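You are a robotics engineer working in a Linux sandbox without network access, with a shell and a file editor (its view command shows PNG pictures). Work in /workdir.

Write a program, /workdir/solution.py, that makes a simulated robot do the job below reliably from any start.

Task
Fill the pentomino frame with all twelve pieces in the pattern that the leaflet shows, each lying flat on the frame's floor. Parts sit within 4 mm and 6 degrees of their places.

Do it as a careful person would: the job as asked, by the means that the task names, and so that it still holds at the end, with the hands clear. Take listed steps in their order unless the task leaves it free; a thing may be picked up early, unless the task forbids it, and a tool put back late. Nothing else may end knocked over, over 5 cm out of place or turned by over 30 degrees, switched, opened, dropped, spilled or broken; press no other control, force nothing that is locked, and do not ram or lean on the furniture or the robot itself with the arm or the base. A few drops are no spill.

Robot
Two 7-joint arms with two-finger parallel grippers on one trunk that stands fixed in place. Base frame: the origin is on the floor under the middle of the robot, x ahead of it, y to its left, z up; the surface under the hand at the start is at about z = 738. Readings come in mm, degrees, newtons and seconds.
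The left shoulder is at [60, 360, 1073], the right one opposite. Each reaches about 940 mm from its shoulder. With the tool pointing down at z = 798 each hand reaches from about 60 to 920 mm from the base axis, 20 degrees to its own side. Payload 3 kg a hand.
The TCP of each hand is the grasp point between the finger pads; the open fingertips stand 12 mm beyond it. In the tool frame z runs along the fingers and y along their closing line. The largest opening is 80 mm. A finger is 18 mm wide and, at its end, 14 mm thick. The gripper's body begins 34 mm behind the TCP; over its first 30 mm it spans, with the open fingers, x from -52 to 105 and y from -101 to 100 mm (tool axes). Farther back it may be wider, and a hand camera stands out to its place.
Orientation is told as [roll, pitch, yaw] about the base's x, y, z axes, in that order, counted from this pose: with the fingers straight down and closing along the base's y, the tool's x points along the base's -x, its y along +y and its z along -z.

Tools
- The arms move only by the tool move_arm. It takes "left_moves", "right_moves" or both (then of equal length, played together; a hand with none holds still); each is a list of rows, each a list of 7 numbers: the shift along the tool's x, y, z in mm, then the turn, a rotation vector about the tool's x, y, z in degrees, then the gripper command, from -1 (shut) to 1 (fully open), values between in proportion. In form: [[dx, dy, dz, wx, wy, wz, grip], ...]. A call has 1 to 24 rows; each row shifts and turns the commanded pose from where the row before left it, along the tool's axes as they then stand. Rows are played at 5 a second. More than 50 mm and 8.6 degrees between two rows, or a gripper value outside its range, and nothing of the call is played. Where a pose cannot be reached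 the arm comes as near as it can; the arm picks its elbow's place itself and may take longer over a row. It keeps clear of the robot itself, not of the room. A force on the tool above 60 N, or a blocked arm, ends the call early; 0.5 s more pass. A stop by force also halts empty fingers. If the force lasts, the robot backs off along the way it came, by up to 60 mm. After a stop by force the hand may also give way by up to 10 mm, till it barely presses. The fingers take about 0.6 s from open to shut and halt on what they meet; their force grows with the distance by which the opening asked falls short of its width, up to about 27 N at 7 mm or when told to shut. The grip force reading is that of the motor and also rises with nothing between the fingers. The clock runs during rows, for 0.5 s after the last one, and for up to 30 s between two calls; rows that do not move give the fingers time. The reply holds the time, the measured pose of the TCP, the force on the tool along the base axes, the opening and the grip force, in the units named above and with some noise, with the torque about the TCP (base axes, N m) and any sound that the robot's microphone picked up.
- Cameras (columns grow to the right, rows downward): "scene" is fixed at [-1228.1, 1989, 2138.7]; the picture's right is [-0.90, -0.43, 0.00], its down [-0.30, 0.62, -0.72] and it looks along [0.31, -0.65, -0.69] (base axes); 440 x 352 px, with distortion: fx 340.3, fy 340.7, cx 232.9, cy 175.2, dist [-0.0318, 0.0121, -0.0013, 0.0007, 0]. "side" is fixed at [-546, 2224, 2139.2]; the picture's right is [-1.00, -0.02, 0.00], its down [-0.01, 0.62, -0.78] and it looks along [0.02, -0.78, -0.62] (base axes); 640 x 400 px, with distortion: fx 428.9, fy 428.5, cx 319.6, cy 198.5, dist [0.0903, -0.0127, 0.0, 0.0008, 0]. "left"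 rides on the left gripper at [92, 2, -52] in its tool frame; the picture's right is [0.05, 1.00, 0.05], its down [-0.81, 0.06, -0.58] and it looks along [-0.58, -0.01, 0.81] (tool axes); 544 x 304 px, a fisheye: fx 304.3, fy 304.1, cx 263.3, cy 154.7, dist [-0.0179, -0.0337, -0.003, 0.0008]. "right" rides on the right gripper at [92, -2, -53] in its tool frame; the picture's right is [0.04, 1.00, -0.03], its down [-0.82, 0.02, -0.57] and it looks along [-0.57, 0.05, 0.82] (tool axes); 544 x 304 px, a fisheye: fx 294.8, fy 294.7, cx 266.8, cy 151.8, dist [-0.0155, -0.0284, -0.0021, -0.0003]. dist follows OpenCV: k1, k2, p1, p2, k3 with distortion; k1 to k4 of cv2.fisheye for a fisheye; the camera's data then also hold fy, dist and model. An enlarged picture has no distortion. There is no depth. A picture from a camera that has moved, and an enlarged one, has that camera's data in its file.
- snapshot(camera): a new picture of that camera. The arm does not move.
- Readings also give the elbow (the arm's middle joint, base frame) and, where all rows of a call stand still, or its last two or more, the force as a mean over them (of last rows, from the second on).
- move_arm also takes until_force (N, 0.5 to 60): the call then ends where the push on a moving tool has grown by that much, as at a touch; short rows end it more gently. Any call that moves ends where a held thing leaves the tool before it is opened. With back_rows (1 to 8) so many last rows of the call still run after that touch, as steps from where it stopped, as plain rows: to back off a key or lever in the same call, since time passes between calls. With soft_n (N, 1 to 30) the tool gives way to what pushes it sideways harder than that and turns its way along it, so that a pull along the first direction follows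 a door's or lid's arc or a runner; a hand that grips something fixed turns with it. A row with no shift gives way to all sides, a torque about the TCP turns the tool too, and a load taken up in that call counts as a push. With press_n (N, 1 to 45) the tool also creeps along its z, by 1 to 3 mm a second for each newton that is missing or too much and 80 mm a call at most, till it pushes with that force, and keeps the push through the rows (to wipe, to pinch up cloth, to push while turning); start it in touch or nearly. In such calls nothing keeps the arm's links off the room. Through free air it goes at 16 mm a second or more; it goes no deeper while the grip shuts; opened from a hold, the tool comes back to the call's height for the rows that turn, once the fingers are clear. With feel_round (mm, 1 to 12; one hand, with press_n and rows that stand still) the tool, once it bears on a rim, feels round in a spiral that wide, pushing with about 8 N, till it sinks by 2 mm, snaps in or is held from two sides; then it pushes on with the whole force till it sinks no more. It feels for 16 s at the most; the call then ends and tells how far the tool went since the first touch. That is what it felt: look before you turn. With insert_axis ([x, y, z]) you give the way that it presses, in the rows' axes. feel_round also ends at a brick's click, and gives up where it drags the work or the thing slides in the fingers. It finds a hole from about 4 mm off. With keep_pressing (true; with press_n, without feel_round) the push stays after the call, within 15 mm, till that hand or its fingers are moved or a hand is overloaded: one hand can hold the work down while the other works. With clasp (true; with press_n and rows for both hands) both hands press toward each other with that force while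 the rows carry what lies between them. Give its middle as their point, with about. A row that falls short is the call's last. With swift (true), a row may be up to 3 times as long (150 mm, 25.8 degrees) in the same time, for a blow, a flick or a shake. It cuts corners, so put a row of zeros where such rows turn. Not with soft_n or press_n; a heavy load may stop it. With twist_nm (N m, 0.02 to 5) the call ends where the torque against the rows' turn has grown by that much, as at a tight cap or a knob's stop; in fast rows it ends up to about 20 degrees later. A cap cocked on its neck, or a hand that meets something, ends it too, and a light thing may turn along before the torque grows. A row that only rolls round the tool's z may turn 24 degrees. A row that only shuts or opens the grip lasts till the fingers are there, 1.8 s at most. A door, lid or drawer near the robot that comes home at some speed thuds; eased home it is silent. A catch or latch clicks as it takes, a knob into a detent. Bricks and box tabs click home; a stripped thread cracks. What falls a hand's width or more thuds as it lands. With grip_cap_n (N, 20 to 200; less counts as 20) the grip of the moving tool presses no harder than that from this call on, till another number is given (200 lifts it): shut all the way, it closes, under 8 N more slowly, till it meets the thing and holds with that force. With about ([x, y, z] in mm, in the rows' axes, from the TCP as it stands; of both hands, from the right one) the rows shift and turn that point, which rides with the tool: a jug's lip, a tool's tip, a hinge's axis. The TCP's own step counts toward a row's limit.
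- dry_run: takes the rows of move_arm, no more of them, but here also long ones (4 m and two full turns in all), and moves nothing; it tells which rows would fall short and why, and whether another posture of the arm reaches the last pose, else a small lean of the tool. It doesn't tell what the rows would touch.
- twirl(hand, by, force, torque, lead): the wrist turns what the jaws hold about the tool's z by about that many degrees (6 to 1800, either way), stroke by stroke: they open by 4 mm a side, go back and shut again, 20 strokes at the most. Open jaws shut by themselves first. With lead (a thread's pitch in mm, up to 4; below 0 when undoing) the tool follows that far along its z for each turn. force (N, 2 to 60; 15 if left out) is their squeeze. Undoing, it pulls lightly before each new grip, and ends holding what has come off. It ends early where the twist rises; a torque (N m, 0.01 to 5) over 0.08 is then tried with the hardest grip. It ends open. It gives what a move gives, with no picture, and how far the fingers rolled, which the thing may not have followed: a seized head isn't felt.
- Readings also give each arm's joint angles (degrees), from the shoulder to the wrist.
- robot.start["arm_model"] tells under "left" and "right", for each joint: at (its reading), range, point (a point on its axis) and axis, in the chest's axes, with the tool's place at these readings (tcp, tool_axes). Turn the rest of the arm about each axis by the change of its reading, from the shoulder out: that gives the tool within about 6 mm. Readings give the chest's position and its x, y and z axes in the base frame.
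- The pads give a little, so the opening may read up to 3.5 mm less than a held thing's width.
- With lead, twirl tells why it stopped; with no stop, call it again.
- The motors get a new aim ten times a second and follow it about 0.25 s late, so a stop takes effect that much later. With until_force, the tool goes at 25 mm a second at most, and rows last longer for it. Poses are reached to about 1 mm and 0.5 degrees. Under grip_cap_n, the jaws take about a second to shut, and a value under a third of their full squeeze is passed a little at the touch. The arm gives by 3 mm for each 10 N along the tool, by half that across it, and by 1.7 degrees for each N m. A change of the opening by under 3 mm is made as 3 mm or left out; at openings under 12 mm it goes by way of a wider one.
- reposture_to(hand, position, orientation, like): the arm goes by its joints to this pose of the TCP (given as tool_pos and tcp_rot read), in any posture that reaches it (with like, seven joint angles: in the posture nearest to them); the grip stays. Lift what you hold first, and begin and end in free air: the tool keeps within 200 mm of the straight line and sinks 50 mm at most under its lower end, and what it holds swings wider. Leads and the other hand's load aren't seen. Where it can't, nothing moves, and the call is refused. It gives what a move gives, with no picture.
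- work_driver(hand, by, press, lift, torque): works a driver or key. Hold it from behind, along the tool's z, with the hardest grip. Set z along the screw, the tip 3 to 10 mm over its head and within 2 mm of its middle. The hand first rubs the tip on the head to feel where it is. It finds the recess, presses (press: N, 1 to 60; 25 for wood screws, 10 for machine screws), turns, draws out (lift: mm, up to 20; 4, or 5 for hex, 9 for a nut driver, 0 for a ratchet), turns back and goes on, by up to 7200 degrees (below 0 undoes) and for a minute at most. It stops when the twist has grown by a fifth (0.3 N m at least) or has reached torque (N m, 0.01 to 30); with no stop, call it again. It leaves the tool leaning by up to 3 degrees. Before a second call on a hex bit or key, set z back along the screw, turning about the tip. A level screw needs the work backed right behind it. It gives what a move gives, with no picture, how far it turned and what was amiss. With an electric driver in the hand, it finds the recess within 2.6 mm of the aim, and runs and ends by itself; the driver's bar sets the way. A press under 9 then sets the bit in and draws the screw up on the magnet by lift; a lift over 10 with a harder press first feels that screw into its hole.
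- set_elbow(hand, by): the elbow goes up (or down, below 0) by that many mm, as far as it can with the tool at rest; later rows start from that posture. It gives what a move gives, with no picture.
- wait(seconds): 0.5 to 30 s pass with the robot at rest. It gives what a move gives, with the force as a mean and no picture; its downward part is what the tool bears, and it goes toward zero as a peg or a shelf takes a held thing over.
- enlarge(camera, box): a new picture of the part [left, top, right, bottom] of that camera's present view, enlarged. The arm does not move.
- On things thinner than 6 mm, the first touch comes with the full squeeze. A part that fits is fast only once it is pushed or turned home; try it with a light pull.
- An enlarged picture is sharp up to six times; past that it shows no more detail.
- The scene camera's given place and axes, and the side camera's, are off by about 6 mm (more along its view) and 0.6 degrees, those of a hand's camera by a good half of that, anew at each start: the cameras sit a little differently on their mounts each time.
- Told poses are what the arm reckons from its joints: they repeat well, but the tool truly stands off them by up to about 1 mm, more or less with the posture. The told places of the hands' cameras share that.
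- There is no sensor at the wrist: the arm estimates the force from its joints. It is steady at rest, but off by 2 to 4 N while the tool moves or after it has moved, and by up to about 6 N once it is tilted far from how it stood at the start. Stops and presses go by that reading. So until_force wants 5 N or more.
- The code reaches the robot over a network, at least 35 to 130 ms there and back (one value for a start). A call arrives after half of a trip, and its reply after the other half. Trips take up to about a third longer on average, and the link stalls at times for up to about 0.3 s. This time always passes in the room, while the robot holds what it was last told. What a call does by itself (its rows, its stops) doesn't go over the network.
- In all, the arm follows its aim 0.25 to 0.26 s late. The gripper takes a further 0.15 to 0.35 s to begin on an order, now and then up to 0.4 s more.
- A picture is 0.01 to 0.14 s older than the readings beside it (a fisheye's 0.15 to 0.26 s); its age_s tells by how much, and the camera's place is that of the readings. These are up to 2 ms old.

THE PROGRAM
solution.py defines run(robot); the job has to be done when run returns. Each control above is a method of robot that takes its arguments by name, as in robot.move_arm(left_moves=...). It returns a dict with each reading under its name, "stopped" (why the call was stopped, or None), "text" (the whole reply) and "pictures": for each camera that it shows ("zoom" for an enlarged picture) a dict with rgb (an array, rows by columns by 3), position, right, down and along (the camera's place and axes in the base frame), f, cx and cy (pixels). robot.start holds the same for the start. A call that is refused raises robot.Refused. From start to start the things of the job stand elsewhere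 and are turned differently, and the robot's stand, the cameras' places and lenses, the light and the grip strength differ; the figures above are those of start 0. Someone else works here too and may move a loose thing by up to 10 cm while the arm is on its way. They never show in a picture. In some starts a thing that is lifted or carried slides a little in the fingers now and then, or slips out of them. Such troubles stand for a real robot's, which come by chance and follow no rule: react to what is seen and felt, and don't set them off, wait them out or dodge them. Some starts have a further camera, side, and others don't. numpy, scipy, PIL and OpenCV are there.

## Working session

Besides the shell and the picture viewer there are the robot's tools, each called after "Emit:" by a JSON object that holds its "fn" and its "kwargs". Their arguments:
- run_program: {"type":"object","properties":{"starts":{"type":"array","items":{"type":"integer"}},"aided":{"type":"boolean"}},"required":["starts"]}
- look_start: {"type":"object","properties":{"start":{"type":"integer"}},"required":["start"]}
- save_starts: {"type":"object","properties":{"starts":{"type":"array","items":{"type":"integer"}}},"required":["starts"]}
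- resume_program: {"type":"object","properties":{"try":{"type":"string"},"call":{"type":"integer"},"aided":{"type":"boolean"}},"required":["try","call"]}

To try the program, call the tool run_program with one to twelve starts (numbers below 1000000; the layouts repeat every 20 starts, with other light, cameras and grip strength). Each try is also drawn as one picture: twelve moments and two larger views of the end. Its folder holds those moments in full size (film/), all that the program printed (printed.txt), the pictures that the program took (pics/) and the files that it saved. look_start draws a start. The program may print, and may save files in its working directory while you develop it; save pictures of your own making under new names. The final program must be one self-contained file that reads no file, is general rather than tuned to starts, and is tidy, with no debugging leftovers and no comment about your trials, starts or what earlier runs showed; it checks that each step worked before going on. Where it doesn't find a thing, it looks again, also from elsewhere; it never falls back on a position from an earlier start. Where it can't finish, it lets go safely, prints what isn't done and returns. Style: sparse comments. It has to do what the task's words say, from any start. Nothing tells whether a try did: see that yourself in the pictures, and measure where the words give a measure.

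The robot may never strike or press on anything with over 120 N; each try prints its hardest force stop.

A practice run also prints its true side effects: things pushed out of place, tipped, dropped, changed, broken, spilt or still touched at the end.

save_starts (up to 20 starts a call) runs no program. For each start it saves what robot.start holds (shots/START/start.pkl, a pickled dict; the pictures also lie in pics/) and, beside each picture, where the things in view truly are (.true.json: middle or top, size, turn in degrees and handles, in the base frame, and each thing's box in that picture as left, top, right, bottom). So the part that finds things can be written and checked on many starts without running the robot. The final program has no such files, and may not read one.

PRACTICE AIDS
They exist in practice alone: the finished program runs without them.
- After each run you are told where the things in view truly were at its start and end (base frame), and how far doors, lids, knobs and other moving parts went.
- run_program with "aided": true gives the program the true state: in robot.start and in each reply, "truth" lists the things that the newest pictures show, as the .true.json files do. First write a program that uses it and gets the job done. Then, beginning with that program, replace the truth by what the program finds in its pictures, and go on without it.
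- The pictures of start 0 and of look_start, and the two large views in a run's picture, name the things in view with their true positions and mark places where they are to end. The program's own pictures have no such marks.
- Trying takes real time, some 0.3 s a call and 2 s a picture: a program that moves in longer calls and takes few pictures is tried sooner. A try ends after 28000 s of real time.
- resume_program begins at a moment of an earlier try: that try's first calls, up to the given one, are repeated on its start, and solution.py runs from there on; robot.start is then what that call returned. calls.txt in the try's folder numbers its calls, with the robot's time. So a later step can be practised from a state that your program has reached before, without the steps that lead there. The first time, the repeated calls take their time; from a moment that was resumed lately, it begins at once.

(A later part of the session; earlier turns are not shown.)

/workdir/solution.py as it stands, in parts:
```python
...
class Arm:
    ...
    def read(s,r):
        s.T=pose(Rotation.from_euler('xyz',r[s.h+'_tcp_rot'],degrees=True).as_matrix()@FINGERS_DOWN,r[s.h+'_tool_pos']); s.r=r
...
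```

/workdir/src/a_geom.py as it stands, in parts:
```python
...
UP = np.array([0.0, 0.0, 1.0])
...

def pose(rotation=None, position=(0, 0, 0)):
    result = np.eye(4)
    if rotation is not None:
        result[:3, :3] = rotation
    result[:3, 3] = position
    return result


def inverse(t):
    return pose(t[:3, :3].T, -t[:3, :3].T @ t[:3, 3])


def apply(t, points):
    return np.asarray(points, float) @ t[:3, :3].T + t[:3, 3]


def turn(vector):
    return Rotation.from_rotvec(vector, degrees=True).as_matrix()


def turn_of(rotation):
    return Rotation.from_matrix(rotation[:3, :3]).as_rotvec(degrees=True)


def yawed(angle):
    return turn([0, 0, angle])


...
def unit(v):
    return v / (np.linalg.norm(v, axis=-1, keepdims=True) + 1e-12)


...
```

Emit:
{"fn": "run_program", "kwargs": {"starts": [101,202,304,407,512,614,717,819], "aided": true}}

```text
start 101: the program ran to its end; ended at 51 s after 33 calls; force stops 0; side effects: none; picture: runs/007_start101/film.png
truly, at the start (base frame, mm): blue pentomino middle [747.0, -340.0, 767.0], turned -27.0 degrees; yellow pentomino middle [639.0, 99.0, 767.0], turned -161.0 degrees; green pentomino middle [757.0, 107.0, 767.0], turned -43.0 degrees; red pentomino middle [568.0, -307.0, 767.0], turned -127.0 degrees; cream pentomino middle [653.0, -446.0, 767.0], turned 6.0 degrees; purple pentomino middle [825.0, -117.0, 767.0], turned -86.0 degrees; black pentomino middle [775.0, 0.0, 767.0], turned 2.0 degrees; pink pentomino middle [844.0, -416.0, 767.0], turned -105.0 degrees; orange pentomino middle [468.0, 151.0, 758.0], turned -116.0 degrees; teal pentomino middle [833.0, -300.0, 767.0], turned -173.0 degrees; brown pentomino middle [552.0, 92.0, 767.0], turned 91.0 degrees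; beige pentomino middle [631.0, 229.0, 767.0], turned 75.0 degrees; pentomino frame middle [622.0, -125.0, 768.0], turned -82.0 degrees; pentomino board middle [693.0, -115.0, 755.0], turned -82.0 degrees; orange t-shirt middle [592.0, 416.0, 793.0], its own corners (two of the hem, then the upper outer ends) [[536.0, 383.0, 750.0], [584.0, 427.0, 749.0], [692.0, 419.0, 749.0], [631.0, 363.0, 749.0]], the middle of its top edge [626.0, 408.0, 805.0], 15% lying open
truly, at the end (base frame, mm): blue pentomino middle [747.0, -340.0, 767.0], turned -27.0 degrees; yellow pentomino middle [639.0, 99.0, 767.0], turned -161.0 degrees; green pentomino middle [757.0, 107.0, 767.0], turned -43.0 degrees; red pentomino middle [568.0, -307.0, 767.0], turned -127.0 degrees; cream pentomino middle [653.0, -446.0, 767.0], turned 6.0 degrees; purple pentomino middle [825.0, -117.0, 767.0], turned -86.0 degrees; black pentomino middle [775.0, 0.0, 767.0], turned 2.0 degrees; pink pentomino middle [844.0, -416.0, 767.0], turned -105.0 degrees; orange pentomino middle [468.0, 151.0, 758.0], turned -116.0 degrees; teal pentomino middle [833.0, -300.0, 767.0], turned -173.0 degrees; brown pentomino middle [552.0, 92.0, 767.0], turned 91.0 degrees; beige pentomino middle [631.0, 229.0, 767.0], turned 75.0 degrees; orange t-shirt middle [592.0, 416.0, 793.0], its own corners (two of the hem, then the upper outer ends) [[536.0, 383.0, 750.0], [584.0, 427.0, 749.0], [692.0, 419.0, 749.0], [631.0, 363.0, 749.0]], the middle of its top edge [626.0, 408.0, 805.0], 15% lying open; t-shirt box middle [599.0, 422.0, 775.0], turned -172.0 degrees

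start 202: the program ran to its end; ended at 59 s after 39 calls; force stops 0; side effects: none; picture: runs/007_start202/film.png
truly, at the start (base frame, mm): blue pentomino middle [748.0, -181.0, 767.0], turned 109.0 degrees; yellow pentomino middle [792.0, -274.0, 767.0], turned 174.0 degrees; green pentomino middle [776.0, 273.0, 767.0], turned -135.0 degrees; red pentomino middle [499.0, -229.0, 754.0], turned 51.0 degrees; cream pentomino middle [607.0, -316.0, 767.0], turned -178.0 degrees; purple pentomino middle [703.0, 162.0, 767.0], turned -163.0 degrees; black pentomino middle [861.0, -41.0, 767.0], turned -168.0 degrees; pink pentomino middle [632.0, -457.0, 763.0], turned -178.0 degrees; orange pentomino middle [833.0, 126.0, 767.0], turned 68.0 degrees; teal pentomino middle [796.0, -46.0, 767.0], turned -179.0 degrees; brown pentomino middle [499.0, 42.0, 754.0], turned -148.0 degrees; beige pentomino middle [564.0, 115.0, 767.0], turned 110.0 degrees; pentomino frame middle [632.0, -40.0, 768.0], turned -97.0 degrees; pentomino board middle [703.0, -48.0, 755.0], turned -97.0 degrees
truly, at the end (base frame, mm): blue pentomino middle [748.0, -181.0, 767.0], turned 109.0 degrees; yellow pentomino middle [792.0, -274.0, 767.0], turned 174.0 degrees; green pentomino middle [776.0, 273.0, 767.0], turned -135.0 degrees; red pentomino middle [499.0, -229.0, 754.0], turned 51.0 degrees; cream pentomino middle [607.0, -316.0, 767.0], turned -178.0 degrees; purple pentomino middle [703.0, 162.0, 767.0], turned -163.0 degrees; black pentomino middle [861.0, -41.0, 767.0], turned -168.0 degrees; pink pentomino middle [632.0, -457.0, 763.0], turned -178.0 degrees; orange pentomino middle [833.0, 126.0, 767.0], turned 68.0 degrees; teal pentomino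 middle [796.0, -46.0, 767.0], turned -179.0 degrees; brown pentomino middle [499.0, 42.0, 754.0], turned -148.0 degrees; beige pentomino middle [564.0, 115.0, 767.0], turned 110.0 degrees; orange t-shirt middle [737.0, 486.0, 788.0], its own corners (two of the hem, then the upper outer ends) [[673.0, 473.0, 750.0], [732.0, 504.0, 749.0], [835.0, 470.0, 749.0], [749.0, 438.0, 749.0]], the middle of its top edge [778.0, 467.0, 788.0], 16% lying open; t-shirt box middle [745.0, 496.0, 772.0], turned 173.0 degrees

start 304: the program ran to its end; ended at 61 s after 39 calls; force stops 0; side effects: none; picture: runs/007_start304/film.png
truly, at the start (base frame, mm): blue pentomino middle [567.0, 199.0, 752.0], turned -77.0 degrees; yellow pentomino middle [668.0, -372.0, 758.0], turned 162.0 degrees; green pentomino middle [857.0, -35.0, 758.0], turned 37.0 degrees; red pentomino middle [602.0, -438.0, 758.0], turned 164.0 degrees; cream pentomino middle [498.0, -459.0, 754.0], turned 13.0 degrees; purple pentomino middle [750.0, -464.0, 758.0], turned 23.0 degrees; black pentomino middle [781.0, -141.0, 758.0], turned 65.0 degrees; pink pentomino middle [793.0, -393.0, 758.0], turned -132.0 degrees; orange pentomino middle [803.0, 188.0, 758.0], turned 154.0 degrees; teal pentomino middle [781.0, 23.0, 758.0], turned -162.0 degrees; brown pentomino middle [555.0, 67.0, 751.0], turned -135.0 degrees; beige pentomino middle [811.0, -301.0, 758.0], turned -51.0 degrees; orange t-shirt middle [750.0, 379.0, 784.0], its own corners (two of the hem, then the upper outer ends) [[688.0, 362.0, 742.0], [746.0, 392.0, 741.0], [848.0, 357.0, 741.0], [769.0, 319.0, 741.0]], the middle of its top edge [783.0, 363.0, 797.0], 15% lying open; t-shirt box middle [759.0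, 384.0, 767.0], turned 173.0 degrees; pentomino frame middle [644.0, -151.0, 759.0], turned -97.0 degrees; pentomino board middle [714.0, -160.0, 747.0], turned -97.0 degrees
truly, at the end (base frame, mm): blue pentomino middle [567.0, 199.0, 752.0], turned -77.0 degrees; yellow pentomino middle [668.0, -372.0, 758.0], turned 162.0 degrees; green pentomino middle [857.0, -35.0, 758.0], turned 37.0 degrees; red pentomino middle [602.0, -438.0, 758.0], turned 164.0 degrees; cream pentomino middle [498.0, -459.0, 754.0], turned 13.0 degrees; purple pentomino middle [750.0, -464.0, 758.0], turned 23.0 degrees; black pentomino middle [781.0, -141.0, 758.0], turned 65.0 degrees; pink pentomino middle [793.0, -393.0, 758.0], turned -132.0 degrees; orange pentomino middle [803.0, 188.0, 758.0], turned 154.0 degrees; teal pentomino middle [781.0, 23.0, 758.0], turned -162.0 degrees; brown pentomino middle [555.0, 67.0, 751.0], turned -135.0 degrees; beige pentomino middle [811.0, -301.0, 758.0], turned -51.0 degrees; orange t-shirt middle [750.0, 379.0, 784.0], its own corners (two of the hem, then the upper outer ends) [[688.0, 362.0, 742.0], [746.0, 392.0, 741.0], [848.0, 357.0, 741.0], [769.0, 319.0, 741.0]], the middle of its top edge [783.0, 363.0, 797.0], 15% lying open; t-shirt box middle [759.0, 384.0, 767.0], turned 173.0 degrees

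start 407: the program ran to its end; ended at 60 s after 39 calls; force stops 0; side effects: none; picture: runs/007_start407/film.png
truly, at the start (base frame, mm): blue pentomino middle [564.0, 185.0, 766.0], turned 91.0 degrees; yellow pentomino middle [629.0, -143.0, 766.0], turned -76.0 degrees; green pentomino middle [764.0, 228.0, 766.0], turned -11.0 degrees; red pentomino middle [486.0, -279.0, 761.0], turned -43.0 degrees; cream pentomino middle [481.0, -146.0, 761.0], turned 28.0 degrees; purple pentomino middle [742.0, -230.0, 766.0], turned -37.0 degrees; black pentomino middle [790.0, 99.0, 766.0], turned 57.0 degrees; pink pentomino middle [738.0, -150.0, 766.0], turned -43.0 degrees; orange pentomino middle [721.0, 403.0, 766.0], turned 79.0 degrees; teal pentomino middle [645.0, 201.0, 766.0], turned 154.0 degrees; brown pentomino middle [449.0, 347.0, 759.0], turned 132.0 degrees; beige pentomino middle [709.0, -13.0, 766.0], turned 102.0 degrees; orange t-shirt middle [613.0, 568.0, 791.0], its own corners (two of the hem, then the upper outer ends) [[555.0, 541.0, 748.0], [608.0, 580.0, 748.0], [714.0, 562.0, 747.0], [631.0, 528.0, 747.0]], the middle of its top edge [647.0, 557.0, 805.0], 15% lying open; pentomino frame middle [589.0, 27.0, 767.0], turned -88.0 degrees; pentomino board middle [662.0, 30.0, 754.0], turned -88.0 degrees; t-shirt box middle [622.0, 574.0, 772.0], turned -178.0 degrees
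truly, at the end (base frame, mm): blue pentomino middle [564.0, 185.0, 766.0], turned 91.0 degrees; yellow pentomino middle [629.0, -143.0, 766.0], turned -76.0 degrees; green pentomino middle [764.0, 228.0, 766.0], turned -11.0 degrees; red pentomino middle [486.0, -279.0, 761.0], turned -43.0 degrees; cream pentomino middle [481.0, -146.0, 761.0], turned 28.0 degrees; purple pentomino middle [742.0, -230.0, 766.0], turned -37.0 degrees; black pentomino middle [790.0, 99.0, 766.0], turned 57.0 degrees; pink pentomino middle [738.0, -150.0, 766.0], turned -43.0 degrees; orange pentomino middle [721.0, 403.0, 766.0], turned 79.0 degrees; teal pentomino middle [645.0, 201.0, 766.0], turned 154.0 degrees; brown pentomino middle [449.0, 347.0, 759.0], turned 132.0 degrees; beige pentomino middle [709.0, -13.0, 766.0], turned 102.0 degrees; orange t-shirt middle [613.0, 568.0, 791.0], its own corners (two of the hem, then the upper outer ends) [[555.0, 541.0, 748.0], [608.0, 580.0, 748.0], [714.0, 562.0, 747.0], [631.0, 528.0, 747.0]], the middle of its top edge [647.0, 557.0, 805.0], 15% lying open; t-shirt box middle [622.0, 574.0, 772.0], turned -178.0 degrees

start 512: the program ran to its end; ended at 62 s after 39 calls; force stops 0; side effects: none; picture: runs/007_start512/film.png
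truly, at the start (base frame, mm): blue pentomino middle [552.0, 57.0, 747.0], turned -162.0 degrees; yellow pentomino middle [880.0, 114.0, 754.0], turned -161.0 degrees; green pentomino middle [852.0, -221.0, 754.0], turned 23.0 degrees; red pentomino middle [649.0, 82.0, 754.0], turned 55.0 degrees; cream pentomino middle [528.0, -340.0, 746.0], turned -106.0 degrees; purple pentomino middle [721.0, 125.0, 754.0], turned 83.0 degrees; black pentomino middle [816.0, -74.0, 754.0], turned -179.0 degrees; pink pentomino middle [727.0, -438.0, 754.0], turned -155.0 degrees; orange pentomino middle [629.0, -322.0, 754.0], turned 178.0 degrees; teal pentomino middle [843.0, -349.0, 754.0], turned 39.0 degrees; brown pentomino middle [548.0, 213.0, 740.0], turned -76.0 degrees; beige pentomino middle [787.0, -187.0, 754.0], turned -170.0 degrees; orange t-shirt middle [739.0, 431.0, 779.0], its own corners (two of the hem, then the upper outer ends) [[677.0, 410.0, 736.0], [734.0, 444.0, 736.0], [838.0, 415.0, 735.0], [755.0, 372.0, 735.0]], the middle of its top edge [772.0, 416.0, 791.0], 15% lying open; t-shirt box middle [747.0, 436.0, 762.0], turned 176.0 degrees; pentomino frame middle [660.0, -104.0, 755.0], turned -94.0 degrees; pentomino board middle [733.0, -109.0, 741.0], turned -94.0 degrees
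truly, at the end (base frame, mm): blue pentomino middle [552.0, 57.0, 747.0], turned -162.0 degrees; yellow pentomino middle [880.0, 114.0, 754.0], turned -161.0 degrees; green pentomino middle [852.0, -221.0, 754.0], turned 23.0 degrees; red pentomino middle [649.0, 82.0, 754.0], turned 55.0 degrees; cream pentomino middle [528.0, -340.0, 746.0], turned -106.0 degrees; purple pentomino middle [721.0, 125.0, 754.0], turned 83.0 degrees; black pentomino middle [816.0, -74.0, 754.0], turned -179.0 degrees; pink pentomino middle [727.0, -438.0, 754.0], turned -155.0 degrees; orange pentomino middle [629.0, -322.0, 754.0], turned 178.0 degrees; teal pentomino middle [843.0, -349.0, 754.0], turned 39.0 degrees; brown pentomino middle [548.0, 213.0, 740.0], turned -76.0 degrees; beige pentomino middle [787.0, -187.0, 754.0], turned -170.0 degrees; orange t-shirt middle [739.0, 431.0, 779.0], its own corners (two of the hem, then the upper outer ends) [[677.0, 410.0, 736.0], [734.0, 444.0, 736.0], [838.0, 415.0, 735.0], [755.0, 372.0, 735.0]], the middle of its top edge [772.0, 416.0, 791.0], 15% lying open; t-shirt box middle [747.0, 436.0, 762.0], turned 176.0 degrees

start 614: the program ran to its end; ended at 57 s after 37 calls; force stops 0; side effects: none; picture: runs/007_start614/film.png
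truly, at the start (base frame, mm): blue pentomino middle [567.0, 233.0, 765.0], turned 107.0 degrees; yellow pentomino middle [645.0, -297.0, 770.0], turned 159.0 degrees; green pentomino middle [836.0, 47.0, 770.0], turned 51.0 degrees; red pentomino middle [479.0, -330.0, 756.0], turned -145.0 degrees; cream pentomino middle [771.0, 261.0, 770.0], turned -33.0 degrees; purple pentomino middle [788.0, -320.0, 770.0], turned 19.0 degrees; black pentomino middle [787.0, -85.0, 770.0], turned 81.0 degrees; pink pentomino middle [707.0, -447.0, 770.0], turned -80.0 degrees; orange pentomino middle [568.0, -427.0, 770.0], turned -170.0 degrees; teal pentomino middle [708.0, 61.0, 770.0], turned 5.0 degrees; brown pentomino middle [671.0, 286.0, 770.0], turned -83.0 degrees; beige pentomino middle [814.0, -150.0, 770.0], turned -35.0 degrees; pentomino frame middle [642.0, -86.0, 771.0], turned -98.0 degrees; pentomino board middle [716.0, -97.0, 758.0], turned -98.0 degrees; orange t-shirt middle [763.0, 438.0, 794.0], its own corners (two of the hem, then the upper outer ends) [[699.0, 425.0, 752.0], [758.0, 454.0, 752.0], [860.0, 418.0, 752.0], [778.0, 382.0, 752.0]], the middle of its top edge [793.0, 421.0, 805.0], 15% lying open; t-shirt box middle [771.0, 446.0, 778.0], turned 172.0 degrees
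truly, at the end (base frame, mm): blue pentomino middle [567.0, 233.0, 765.0], turned 107.0 degrees; yellow pentomino middle [645.0, -297.0, 770.0], turned 159.0 degrees; green pentomino middle [836.0, 47.0, 770.0], turned 51.0 degrees; red pentomino middle [479.0, -330.0, 756.0], turned -145.0 degrees; cream pentomino middle [771.0, 261.0, 770.0], turned -33.0 degrees; purple pentomino middle [788.0, -320.0, 770.0], turned 19.0 degrees; black pentomino middle [787.0, -85.0, 770.0], turned 81.0 degrees; pink pentomino middle [707.0, -447.0, 770.0], turned -80.0 degrees; orange pentomino middle [568.0, -427.0, 770.0], turned -170.0 degrees; teal pentomino middle [708.0, 61.0, 770.0], turned 5.0 degrees; brown pentomino middle [671.0, 286.0, 770.0], turned -83.0 degrees; beige pentomino middle [814.0, -150.0, 770.0], turned -35.0 degrees; orange t-shirt middle [763.0, 438.0, 794.0], its own corners (two of the hem, then the upper outer ends) [[699.0, 425.0, 752.0], [758.0, 454.0, 752.0], [860.0, 418.0, 752.0], [778.0, 382.0, 752.0]], the middle of its top edge [793.0, 421.0, 805.0], 15% lying open; t-shirt box middle [771.0, 446.0, 778.0], turned 172.0 degrees

start 717: the program ran to its end; ended at 61 s after 39 calls; force stops 0; side effects: none; picture: runs/007_start717/film.png
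truly, at the start (base frame, mm): blue pentomino middle [578.0, 198.0, 760.0], turned -39.0 degrees; yellow pentomino middle [682.0, -285.0, 766.0], turned -110.0 degrees; green pentomino middle [858.0, 82.0, 766.0], turned -103.0 degrees; red pentomino middle [544.0, -272.0, 766.0], turned -123.0 degrees; cream pentomino middle [482.0, -351.0, 761.0], turned 140.0 degrees; purple pentomino middle [770.0, 140.0, 766.0], turned 144.0 degrees; black pentomino middle [815.0, -19.0, 766.0], turned 163.0 degrees; pink pentomino middle [620.0, -475.0, 761.0], turned -45.0 degrees; orange pentomino middle [643.0, 267.0, 766.0], turned 45.0 degrees; teal pentomino middle [777.0, -237.0, 766.0], turned 24.0 degrees; brown pentomino middle [736.0, 269.0, 766.0], turned -38.0 degrees; beige pentomino middle [807.0, -146.0, 766.0], turned 52.0 degrees; pentomino frame middle [645.0, -64.0, 767.0], turned -101.0 degrees; pentomino board middle [714.0, -78.0, 754.0], turned -101.0 degrees; pentomino leaflet middle [990.0, -113.0, 876.0], turned -101.0 degrees; orange t-shirt middle [784.0, 458.0, 792.0], its own corners (two of the hem, then the upper outer ends) [[721.0, 445.0, 749.0], [781.0, 471.0, 749.0], [881.0, 430.0, 748.0], [801.0, 399.0, 748.0]], the middle of its top edge [813.0, 440.0, 807.0], 15% lying open
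truly, at the end (base frame, mm): blue pentomino middle [578.0, 198.0, 760.0], turned -39.0 degrees; yellow pentomino middle [682.0, -285.0, 766.0], turned -110.0 degrees; green pentomino middle [858.0, 82.0, 766.0], turned -103.0 degrees; red pentomino middle [544.0, -272.0, 766.0], turned -123.0 degrees; cream pentomino middle [482.0, -351.0, 761.0], turned 140.0 degrees; purple pentomino middle [770.0, 140.0, 766.0], turned 144.0 degrees; black pentomino middle [815.0, -19.0, 766.0], turned 163.0 degrees; pink pentomino middle [620.0, -475.0, 761.0], turned -45.0 degrees; orange pentomino middle [643.0, 267.0, 766.0], turned 45.0 degrees; teal pentomino middle [777.0, -237.0, 766.0], turned 24.0 degrees; brown pentomino middle [736.0, 269.0, 766.0], turned -38.0 degrees; beige pentomino middle [807.0, -146.0, 766.0], turned 52.0 degrees; orange t-shirt middle [784.0, 458.0, 792.0], its own corners (two of the hem, then the upper outer ends) [[721.0, 445.0, 749.0], [781.0, 471.0, 749.0], [881.0, 430.0, 748.0], [801.0, 399.0, 748.0]], the middle of its top edge [813.0, 440.0, 807.0], 15% lying open

start 819: the program ran to its end; ended at 61 s after 37 calls; force stops 0; side effects: none; picture: runs/007_start819/film.png
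truly, at the start (base frame, mm): blue pentomino middle [564.0, 377.0, 761.0], turned -4.0 degrees; yellow pentomino middle [765.0, -336.0, 767.0], turned -18.0 degrees; green pentomino middle [654.0, -230.0, 767.0], turned -41.0 degrees; red pentomino middle [566.0, -343.0, 767.0], turned -121.0 degrees; cream pentomino middle [783.0, 352.0, 767.0], turned 158.0 degrees; purple pentomino middle [825.0, -144.0, 767.0], turned -91.0 degrees; black pentomino middle [823.0, 91.0, 767.0], turned 24.0 degrees; pink pentomino middle [718.0, 232.0, 767.0], turned 52.0 degrees; orange pentomino middle [832.0, 187.0, 767.0], turned -119.0 degrees; teal pentomino middle [711.0, -111.0, 767.0], turned 158.0 degrees; brown pentomino middle [542.0, 236.0, 761.0], turned 159.0 degrees; beige pentomino middle [763.0, 4.0, 767.0], turned 153.0 degrees; pentomino frame middle [648.0, 41.0, 768.0], turned -93.0 degrees; orange t-shirt middle [719.0, 577.0, 793.0], its own corners (two of the hem, then the upper outer ends) [[658.0, 556.0, 750.0], [714.0, 589.0, 750.0], [818.0, 562.0, 749.0], [740.0, 521.0, 749.0]], the middle of its top edge [758.0, 563.0, 799.0], 15% lying open; pentomino board middle [718.0, 37.0, 755.0], turned -93.0 degrees; t-shirt box middle [727.0, 582.0, 776.0], turned 177.0 degrees
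truly, at the end (base frame, mm): blue pentomino middle [564.0, 377.0, 761.0], turned -4.0 degrees; yellow pentomino middle [765.0, -336.0, 767.0], turned -18.0 degrees; green pentomino middle [654.0, -230.0, 767.0], turned -41.0 degrees; red pentomino middle [566.0, -343.0, 767.0], turned -121.0 degrees; cream pentomino middle [783.0, 352.0, 767.0], turned 158.0 degrees; purple pentomino middle [825.0, -144.0, 767.0], turned -91.0 degrees; black pentomino middle [823.0, 91.0, 767.0], turned 24.0 degrees; pink pentomino middle [718.0, 232.0, 767.0], turned 52.0 degrees; orange pentomino middle [832.0, 187.0, 767.0], turned -119.0 degrees; teal pentomino middle [711.0, -111.0, 767.0], turned 158.0 degrees; brown pentomino middle [542.0, 236.0, 761.0], turned 159.0 degrees; beige pentomino middle [763.0, 4.0, 767.0], turned 153.0 degrees; orange t-shirt middle [719.0, 577.0, 793.0], its own corners (two of the hem, then the upper outer ends) [[658.0, 556.0, 750.0], [714.0, 589.0, 750.0], [818.0, 562.0, 749.0], [740.0, 521.0, 749.0]], the middle of its top edge [758.0, 563.0, 799.0], 15% lying open; t-shirt box middle [727.0, 582.0, 776.0], turned 177.0 degrees
```

```bash
cd /workdir; cat runs/007*/log.txt | wc -l
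python3 -c "
import pickle,cv2,numpy as np
rows=[]
for s in (304,717):
    o=pickle.load(open(f'runs/007_start{s}/out.pkl','rb'))
    f=lambda r:cv2.resize(r['pic']['rgb'][::-1,::-1],(380,380),interpolation=cv2.INTER_AREA)
    rows.append(np.hstack([f(o[i]) for i in (2,1,3,0)]))
    rows.append(np.hstack([f(o[4]),f(o[5]),[f(r) for r in o if r['tag']=='leaflet'][0],[f(r) for r in o if 'blue' in r['tag']][0]]))
print(o[0]['keys'])
cv2.imwrite('dev/o.png',np.vstack(rows)[:,:,::-1])
"
```

```text
9
['stopped', 'text', '0.90 times; it has an f, cx and cy of its own', 'truth', 'pictures']
```

View /workdir/dev/o.png

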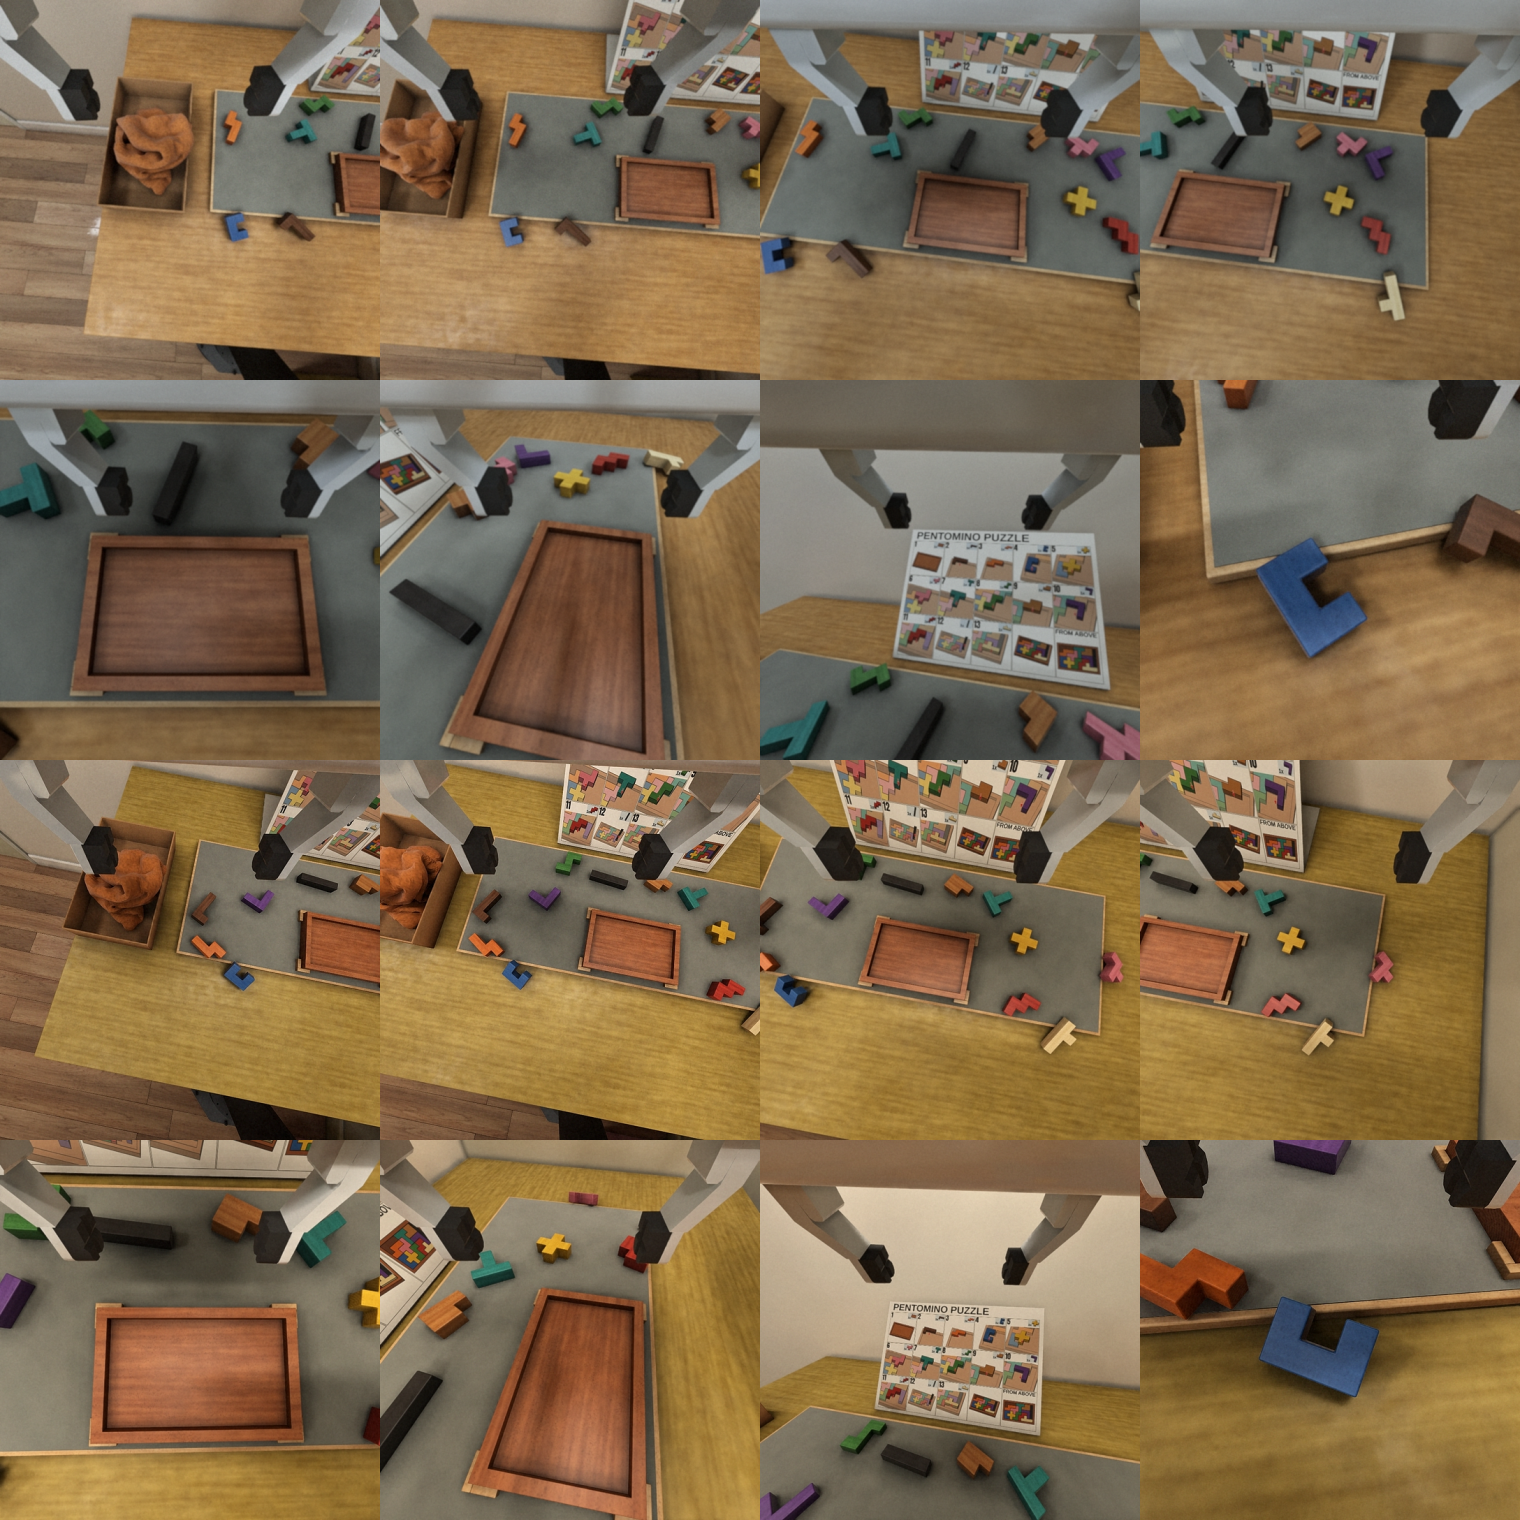

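```bash
cd /workdir; cat > src/b_model.py <<'E'

# Proportions of the puzzle, in cells. The size of a cell is measured by the cameras.
COLUMNS, ROWS = 10, 6
GAP = 0.03
PLAY = 0.03
WALL = 0.6
WALL_TOP = 1.1
FLOOR = 0.3
BEVEL = 0.025
BOARD_HALF = np.array([21.0, 8.5])
BOARD_MIDDLE = np.array([0.0, 3.73])
BOARD_HEIGHT = 0.7

SHAPES = {
    "F": ".## ##. .#.", "I": "#####", "L": "#### #...", "N": ".### ##..",
    "P": "### ##.", "T": "### .#. .#.", "U": "#.# ###", "V": "### ..# ..#",
    "W": ".## ##. #..", "X": ".#. ### .#.", "Y": "#### .#..", "Z": "##. .#. .##",
}
SIDES = ((1, 0), (0, 1), (-1, 0), (0, -1))
CUBE_TURNS = np.rint(Rotation.create_group("O").as_matrix())


def rays_blocked(points, eye, boxes):
    """Tells for each point whether one of the boxes lies between it and the eye."""
    way = eye - points
    rate = 1.0 / np.where(np.abs(way) < 1e-9, 1e-9, way)
    blocked = np.zeros(rate.shape[:-1], bool)
    for low, high in boxes:
        a, b = (low - points) * rate, (high - points) * rate
        enter, leave = np.minimum(a, b).max(-1), np.maximum(a, b).min(-1)
        blocked |= (enter < leave) & (leave > 0) & (enter < 1)
    return blocked


def box_distance(points, boxes):
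    """Signed distance from each point to the nearest box."""
    beyond = np.maximum(boxes[:, 0] - points[..., None, :], points[..., None, :] - boxes[:, 1])
    outside = np.linalg.norm(np.maximum(beyond, 0), axis=-1)
    return (outside + np.minimum(beyond.max(-1), 0)).min(-1)


def box_points(low, high, spacing):
    axes = [np.linspace(a, b, int(np.ceil((b - a) / spacing)) + 1) for a, b in zip(low, high)]
    return np.array(list(itertools.product(*axes)))


def finger_boxes(width):
    """What the gripper hides from its own camera, in tool axes."""
    half = width / 2
    boxes = [[[-36, -110, -120], [36, 110, -38]]]
    for low, high in (([-10, half - 1, -12], [10, half + 15.5, 13]),
                      ([-12, half + 1, -24], [12, half + 28, -4]),
                      ([-15, half + 8, -60], [15, half + 60, -14])):
        boxes += [[low, high], [[low[0], -high[1], low[2]], [high[0], -low[1], high[2]]]]
    return np.array(boxes, float)


class Body:
    """A rigid thing: solid boxes, and points along its edges with the normals of both faces."""

    def __init__(self, boxes, points, first, second, bevel, trust):
        self.boxes = np.array(boxes, float)
        self.points, self.first, self.second = points, first, second
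        self.bevel, self.trust = bevel, trust
        self.corners = np.vstack([box_points(low, high, np.inf if False else 1e6) for low, high in self.boxes])

    def edges_seen(self, eye):
        """Where the rounded edges appear from the eye, which are in sight, and their faces' slant."""
        sight = unit(eye - self.points)
        a, b = (sight * self.first).sum(-1), (sight * self.second).sum(-1)
        both = self.first + self.second
        grazing = np.abs(b)[..., None] * self.first + np.abs(a)[..., None] * self.second
        outward = unit(np.where((a * b < 0)[..., None], grazing, both))
        points = self.points + self.bevel * (outward - both)
        seen = (np.maximum(a, b) > 0.02) & ~rays_blocked(self.points + 0.2 * both, eye, self.boxes)
        return points, seen, a, b


def sampled(edges, spacing):
    rows = []
    for start, end, first, second, trust in edges:
        start, end = np.array(start, float), np.array(end, float)
        count = max(1, round(np.linalg.norm(end - start) / spacing))
        for share in (np.arange(count) + 0.5) / count:
            rows.append([*(start + share * (end - start)), *first, *second, trust])
    rows = np.array(rows, float)
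    return rows[:, :3], rows[:, 3:6], rows[:, 6:9], rows[:, 9]


def piece_body(cells, size, per_cell=6):
    """The body of a piece, with its origin at its centre of mass."""
    middle = np.mean(cells, axis=0)
    half, up = size * (1 - GAP) / 2, UP * size / 2
    boxes, edges = [], []
    for x, y in cells:
        centre = np.array([x - middle[0], y - middle[1], 0]) * size
        reach = [size / 2 if (x + dx, y + dy) in cells else half for dx, dy in SIDES]
        boxes.append([centre - [reach[2], reach[3], size / 2], centre + [reach[0], reach[1], size / 2]])
        for dx, dy in SIDES:
            if (x + dx, y + dy) in cells:
                continue
            out, along = np.array([dx, dy, 0]), np.array([-dy, dx, 0])
            start, end = centre + (out - along) * half, centre + (out + along) * half
            edges += [(start + up, end + up, UP, out, 1), (start - up, end - up, -UP, out, 1)]
            if (x - dy, y + dx) not in cells:
                edges.append((end - up, end + up, out, along, 1))
    points, first, second, trust = sampled(edges, size / per_cell)
    return Body(boxes, points, first, second, BEVEL * size, trust)


def frame_body(size):
    """The frame, with its origin under its middle, x along the columns and y along the rows."""
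    inner = (np.array([COLUMNS / 2, ROWS / 2, 0]) + [PLAY, PLAY, 0]) * size
    outer = inner + np.array([WALL, WALL, 0]) * size
    top, floor = UP * WALL_TOP * size, UP * FLOOR * size
    boxes, edges = [[-outer, outer + floor]], []
    for dx, dy in SIDES:
        out, along = np.array([dx, dy, 0]), np.array([-dy, dx, 0])
        ends = np.array([out * inner - along * outer, (out + along) * outer + top])
        boxes.append([ends.min(0), ends.max(0)])
        edges += [((out - along) * outer + top, (out + along) * outer + top, UP, out, 1),
                  ((out - along) * inner + top, (out + along) * inner + top, UP, -out, 1),
                  ((out - along) * inner + floor, (out + along) * inner + floor, UP, -out, 0.1)]
    points, first, second, trust = sampled(edges, size / 5)
    return Body(boxes, points, first, second, 0.0, trust)

E
cat > src/c_vision.py <<'E'

def camera_pose(picture):
    u, _, v = np.linalg.svd(np.array([picture["right"], picture["down"], picture["along"]]).T)
    return pose(u @ v, picture["position"])


class View:
    """An enlarged, hence undistorted, picture from a hand's camera."""

    def __init__(self, picture, tool, width, correction):
        self.rgb = np.asarray(picture["rgb"], np.float32)[..., :3]
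        self.focal = picture["f"]
        self.centre = np.array([picture["cx"], picture["cy"]])
        self.told = camera_pose(picture)
        self.camera = self.told @ correction
        self.tool = tool
        self.fingers = finger_boxes(width)

    @property
    def eye(self):
        return self.camera[:3, 3]

    def project(self, points):
        local = apply(inverse(self.camera), points)
        return self.focal * local[..., :2] / np.maximum(local[..., 2:], 1.0) + self.centre

    def rays(self, pixels):
        flat = (np.asarray(pixels) - self.centre) / self.focal
        return np.concatenate([flat, np.ones_like(flat[..., :1])], -1) @ self.camera[:3, :3].T

    def pixels_per_mm(self, point):
        return self.focal / max(apply(inverse(self.camera), point)[2], 20.0)

    def colours(self, pixels):
        grid = np.clip(pixels, -1e4, 1e4).astype(np.float32).reshape(len(pixels), -1, 2)
        found = cv2.remap(self.rgb, grid, None, cv2.INTER_LINEAR, borderMode=cv2.BORDER_REPLICATE)
        return found.reshape(*pixels.shape[:-1], 3)

    def shows(self, points, others=()):
        pixels = self.project(points)
        inside = ((pixels > 3) & (pixels < np.array(self.rgb.shape[1::-1]) - 4)).all(-1)
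        for place, boxes in ((self.tool, self.fingers), *others):
            back = inverse(place)
            inside &= ~rays_blocked(apply(back, points), apply(back, self.eye), boxes)
        return inside


def tones(rgb):
    """Log brightness and two log colour ratios, weighted so that hue counts more than shade."""
    r, g, b = np.moveaxis(np.log(np.asarray(rgb, np.float32) + 14), -1, 0)
    return np.stack([(r + g + b) / 3, 1.3 * (r - g), 0.65 * (r + g) - 1.3 * b], -1)


def edge_marks(view, body, place, reach, others):
    """Searches the picture across each visible edge point; gives the three best steps of each."""
    points, seen, a, b = body.edges_seen(apply(inverse(place), view.eye))
    seen &= view.shows(apply(place, points), others)
    if seen.sum() < 4:
        return None
    slant = np.minimum(a, b)[seen]
    points, world = points[seen], apply(place, points[seen])
    pixels = view.project(world)
    along = unit(view.project(world + np.cross(body.first, body.second)[seen] @ place[:3, :3].T) - pixels)
    across = along[:, ::-1] * [1, -1]
    span = max(2.0, reach * view.pixels_per_mm(world.mean(0)))
    steps = np.arange(-np.ceil(span) - 2, np.ceil(span) + 2.1, 0.5)
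    grid = (pixels[:, None, None] + steps[:, None, None] * across[:, None, None]
            + np.linspace(-2, 2, 5)[:, None] * along[:, None, None])
    profile = view.colours(grid).mean(2)
    slope = 2 * gaussian_filter1d(profile, 1.4, axis=1, order=1)
    slope -= 0.5 * slope.mean(-1, keepdims=True)
    steep = np.linalg.norm(slope, axis=-1)
    left, middle, right = steep[:, :-2], steep[:, 1:-1], steep[:, 2:]
    contrast = middle / (profile[:, 1:-1].mean(-1) + 25)
    peak = (middle > left) & (middle >= right) & (np.abs(steps[1:-1]) <= span)
    offset = steps[1:-1] + 0.25 * (left - right) / np.minimum(left - 2 * middle + right, -1e-6)
    strength = peak * contrast ** 2 / (contrast ** 2 + 0.015 ** 2)
    strength *= np.minimum(1, 1.6 * contrast / ((contrast * peak).max(1, keepdims=True) + 1e-9))
    best = np.argsort(-strength, axis=1)[:, :3]
    return {
        "view": view, "points": points, "across": across,
        "lines": (pixels * across).sum(1)[:, None] + np.take_along_axis(offset * peak, best, 1),
        "strength": np.take_along_axis(strength, best, 1),
        "trust": body.trust[seen] * np.where(slant < -0.02, 1.0, 0.35), "span": span,
    }


class Fit:
    def __init__(self, place, support=0.0, count=0):
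        self.place, self.support, self.count = place, support, count


def fit_edges(views, body, guess, reaches, freedom=(20, 20, 20, 30, 30, 30), others=()):
    """Moves a body until its edges lie on those of the pictures.

    freedom is the expected error of the guess along and about the body's axes.
    """
    place, stiffness = guess, 1.0 / np.square(freedom, dtype=float)
    for reach in reaches:
        marks = [m for m in (edge_marks(v, body, place, reach, others) for v in views) if m]
        if not marks:
            return Fit(guess)
        for narrowing in (0.7, 0.5, 0.35, 0.25):
            moved = inverse(guess) @ place
            normal, pull = np.diag(stiffness), -stiffness * np.r_[moved[:3, 3], turn_of(moved)]
            supported = total = 0.0
            for m in marks:
                view = m["view"]
                to_camera = inverse(view.camera) @ place
                local = apply(to_camera, m["points"])
                depth = np.maximum(local[:, 2:], 10.0)
                flat = (local[:, :2] / depth * m["across"]).sum(1)
                misses = m["lines"] - (view.focal * flat + m["across"] @ view.centre)[:, None]
                weights = m["strength"] / (1 + (misses / max(1.0, narrowing * m["span"])) ** 2) ** 2
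                choice = weights.argmax(1)[:, None]
                miss, weight, strength = (np.take_along_axis(x, choice, 1)[:, 0]
                                          for x in (misses, weights, m["strength"]))
                by_shift = (view.focal / depth * np.c_[m["across"], -flat]) @ to_camera[:3, :3]
                slopes = np.c_[by_shift, np.radians(np.cross(m["points"], by_shift))]
                weighted = slopes.T * weight * m["trust"] / max(1.0, 0.25 * m["span"]) ** 2
                normal += weighted @ slopes
                pull += weighted @ miss
                tolerance = 0.8 + 0.25 * view.focal / depth[:, 0]
                supported += (m["trust"] * strength * (np.abs(miss) < tolerance)).sum()
                total += m["trust"].sum()
            step = np.linalg.solve(normal, pull)
            place = place @ pose(turn(step[3:]), step[:3])
    return Fit(place, supported / total, total)

E
cat > dev/lib.py <<'E'
import glob,pickle,sys,time,json
_src=''.join(open(f).read() for f in sorted(glob.glob('/workdir/src/[a-y]_*.py')))
open('/workdir/dev/sol.py','w').write(_src)
sys.path.insert(0,'/workdir/dev')
import sol
from sol import *
np.set_printoptions(precision=2,suppress=True,linewidth=170)
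PAT=["LLLLTTTPPI","LNNNFTPPPI","NNFFFTVVVI","UUXFZZWWVI","UXXXZWWYVI","UUXZZWYYYY"]
CELLS={n:[(x,5-r) for r in range(6) for x in range(10) if PAT[r][x]==n] for n in SHAPES}
COL=dict(brown='L',orange='N',blue='U',yellow='X',pink='F',teal='T',green='Z',beige='P',purple='V',red='W',black='I',cream='Y')
STARTS=[101,202,304,407,512,614,717,819]
def load(s): return pickle.load(open(f'/workdir/runs/007_start{s}/out.pkl','rb'))
def mkview(o,c=np.eye(4)): return View(o['pic'],o['T'],o['width'],c)
def alltruth(O): return {t['name']:t for o in O for t in o['truth']}
def frame_truth(T):
    t=T['pentomino frame']; p=T['pentomino board']['size'][0]*0.02378
    return pose(yawed(t['yaw']),np.array(t['centre'])-UP*0.55*p),p
def piece_truth(t,p):
    n=COL[t['name'].split()[0]]; c=np.array(CELLS[n],float); off=c.mean(0)-(c.min(0)+c.max(0))/2
    return n,pose(yawed(t['yaw']),t['centre'])@pose(None,np.r_[off*p,0])
def draw(view,items,k=2,others=()):
    im=cv2.resize(np.clip(view.rgb*1.3,0,255).astype(np.uint8),None,fx=k,fy=k,interpolation=cv2.INTER_CUBIC)
    for body,place in items:
        pts,seen,a,b=body.edges_seen(apply(inverse(place),view.eye)); W=apply(place,pts); seen&=view.shows(W,others)
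        for q in (view.project(W[seen])+.5)*k-.5: cv2.circle(im,(int(q[0]*16),int(q[1]*16)),14,(0,255,0),-1,cv2.LINE_AA,4)
    return im[::-1,::-1]
def save(ims,cols=3,size=None,name='/workdir/dev/o.png'):
    if size: ims=[cv2.resize(i,(size,size),interpolation=cv2.INTER_AREA) for i in ims]
    ims=list(ims)
    while len(ims)%cols: ims.append(ims[0]*0)
    cv2.imwrite(name,np.vstack([np.hstack(ims[i:i+cols]) for i in range(0,len(ims),cols)])[:,:,::-1])
E
cat > dev/f1.py <<'E'
from lib import *
# pixel convention: two zooms of one pose
o=pickle.load(open('/workdir/runs/003_start47/out.pkl','rb'))
A,B=[View(r['pictures']['zoom'],np.eye(4),80,np.eye(4)) for r in o]
g=np.stack(np.meshgrid(np.arange(544.),np.arange(544.)),-1)
w=A.colours((g-B.centre)/B.focal*A.focal+A.centre)
k=B.focal/A.focal
M=np.eye(2,3,dtype=np.float32); _,M=cv2.findTransformECC(cv2.GaussianBlur(B.rgb.mean(2),(0,0),k*.6),w.mean(2),M,cv2.MOTION_AFFINE)
print('zoom ratio',k,'shift',M@[272,272,1]-272,M[0,0],M[1,1])
ims=[]
for s in STARTS[:4]:
    O=load(s);T=alltruth(O);F,p=frame_truth(T);body=frame_body(p)
    res=[]
    for o in O:
        if o['tag']!='calib': continue
        v=mkview(o);t=time.time();f=fit_edges([v],body,F,(8,5,3,2,1,1))
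        d=inverse(F)@f.place
        m=edge_marks(v,body,f.place,3,())
        W=apply(f.place,m['points']); miss=m['lines'][:,0]-(v.project(W)*m['across']).sum(1)
        P=m['points']; out=np.where((np.abs(P[:,0])-2*p>np.abs(P[:,1]))[:,None],np.sign(P)*[1,0,0],np.sign(P)*[0,1,0])
        isfloor=P[:,2]<p; isouter=np.maximum(np.abs(P[:,0])-2*p,np.abs(P[:,1]))>3.3*p
        dirn=np.where(isfloor[:,None],UP,out)
        sc=((v.project(apply(f.place,P+dirn))-v.project(W))*m['across']).sum(1)
        e=miss/sc
        sil=m['trust']>0.5
        if s==STARTS[0] : print(s,o['hand'],round(f.support,2),d[:3,3],turn_of(d),round(time.time()-t,3))
        res.append([np.median(e[k]) if k.any() else np.nan for k in (isouter&sil,isouter&~sil,~isouter&~isfloor&sil,~isouter&~isfloor&~sil,isfloor&(np.abs(sc)>.4))])
        if s==STARTS[0]: ims.append(draw(v,[(body,f.place)]))
    print(s,p,np.nanmedian(res,0))
v=mkview([o for o in O if o['tag']=='calib'][0]); im=v.rgb.copy(); im[~v.shows(v.eye+300*v.rays(g))]*=[1,.5,.5]
save([ims[0],ims[1],im[::-1,::-1].astype(np.uint8)],3,600)
E
cd dev; python3 f1.py
```

```text
zoom ratio 4.842063492063493 shift [-0.79 -0.98] 1.0003798 0.9998491
101 right 0.92 [-1.64  0.81  4.72] [ 0.04  0.04 -0.17] 0.041
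101 right 0.97 [-2.26  1.75  4.24] [ 0.02  0.06 -0.19] 0.045
101 right 0.98 [-1.64 -1.11  4.63] [-0.05 -0.1  -0.22] 0.042
101 right 0.96 [ 0.97 -0.68  4.46] [ 0.17 -0.02 -0.22] 0.045
101 left 0.96 [-1.41 -0.55 -0.6 ] [-0.01  0.23 -0.42] 0.047
101 left 0.98 [-1.38  0.78 -1.6 ] [ 0.2   0.18 -0.34] 0.048
101 left 0.98 [-1.48 -0.72 -1.28] [-0.08  0.31 -0.37] 0.044
101 left 0.98 [-0.21 -0.64 -1.46] [-0.26  0.02 -0.35] 0.048
101 19.1429 [-0.01 -0.11  0.04  0.04  4.48]
202 19.071559999999998 [-0.01 -0.19  0.09  0.04  4.99]
304 18.88132 [ 0.03 -0.13  0.05 -0.06  4.97]
407 19.57094 [-0.03 -0.43  0.15  0.08  5.3 ]
```

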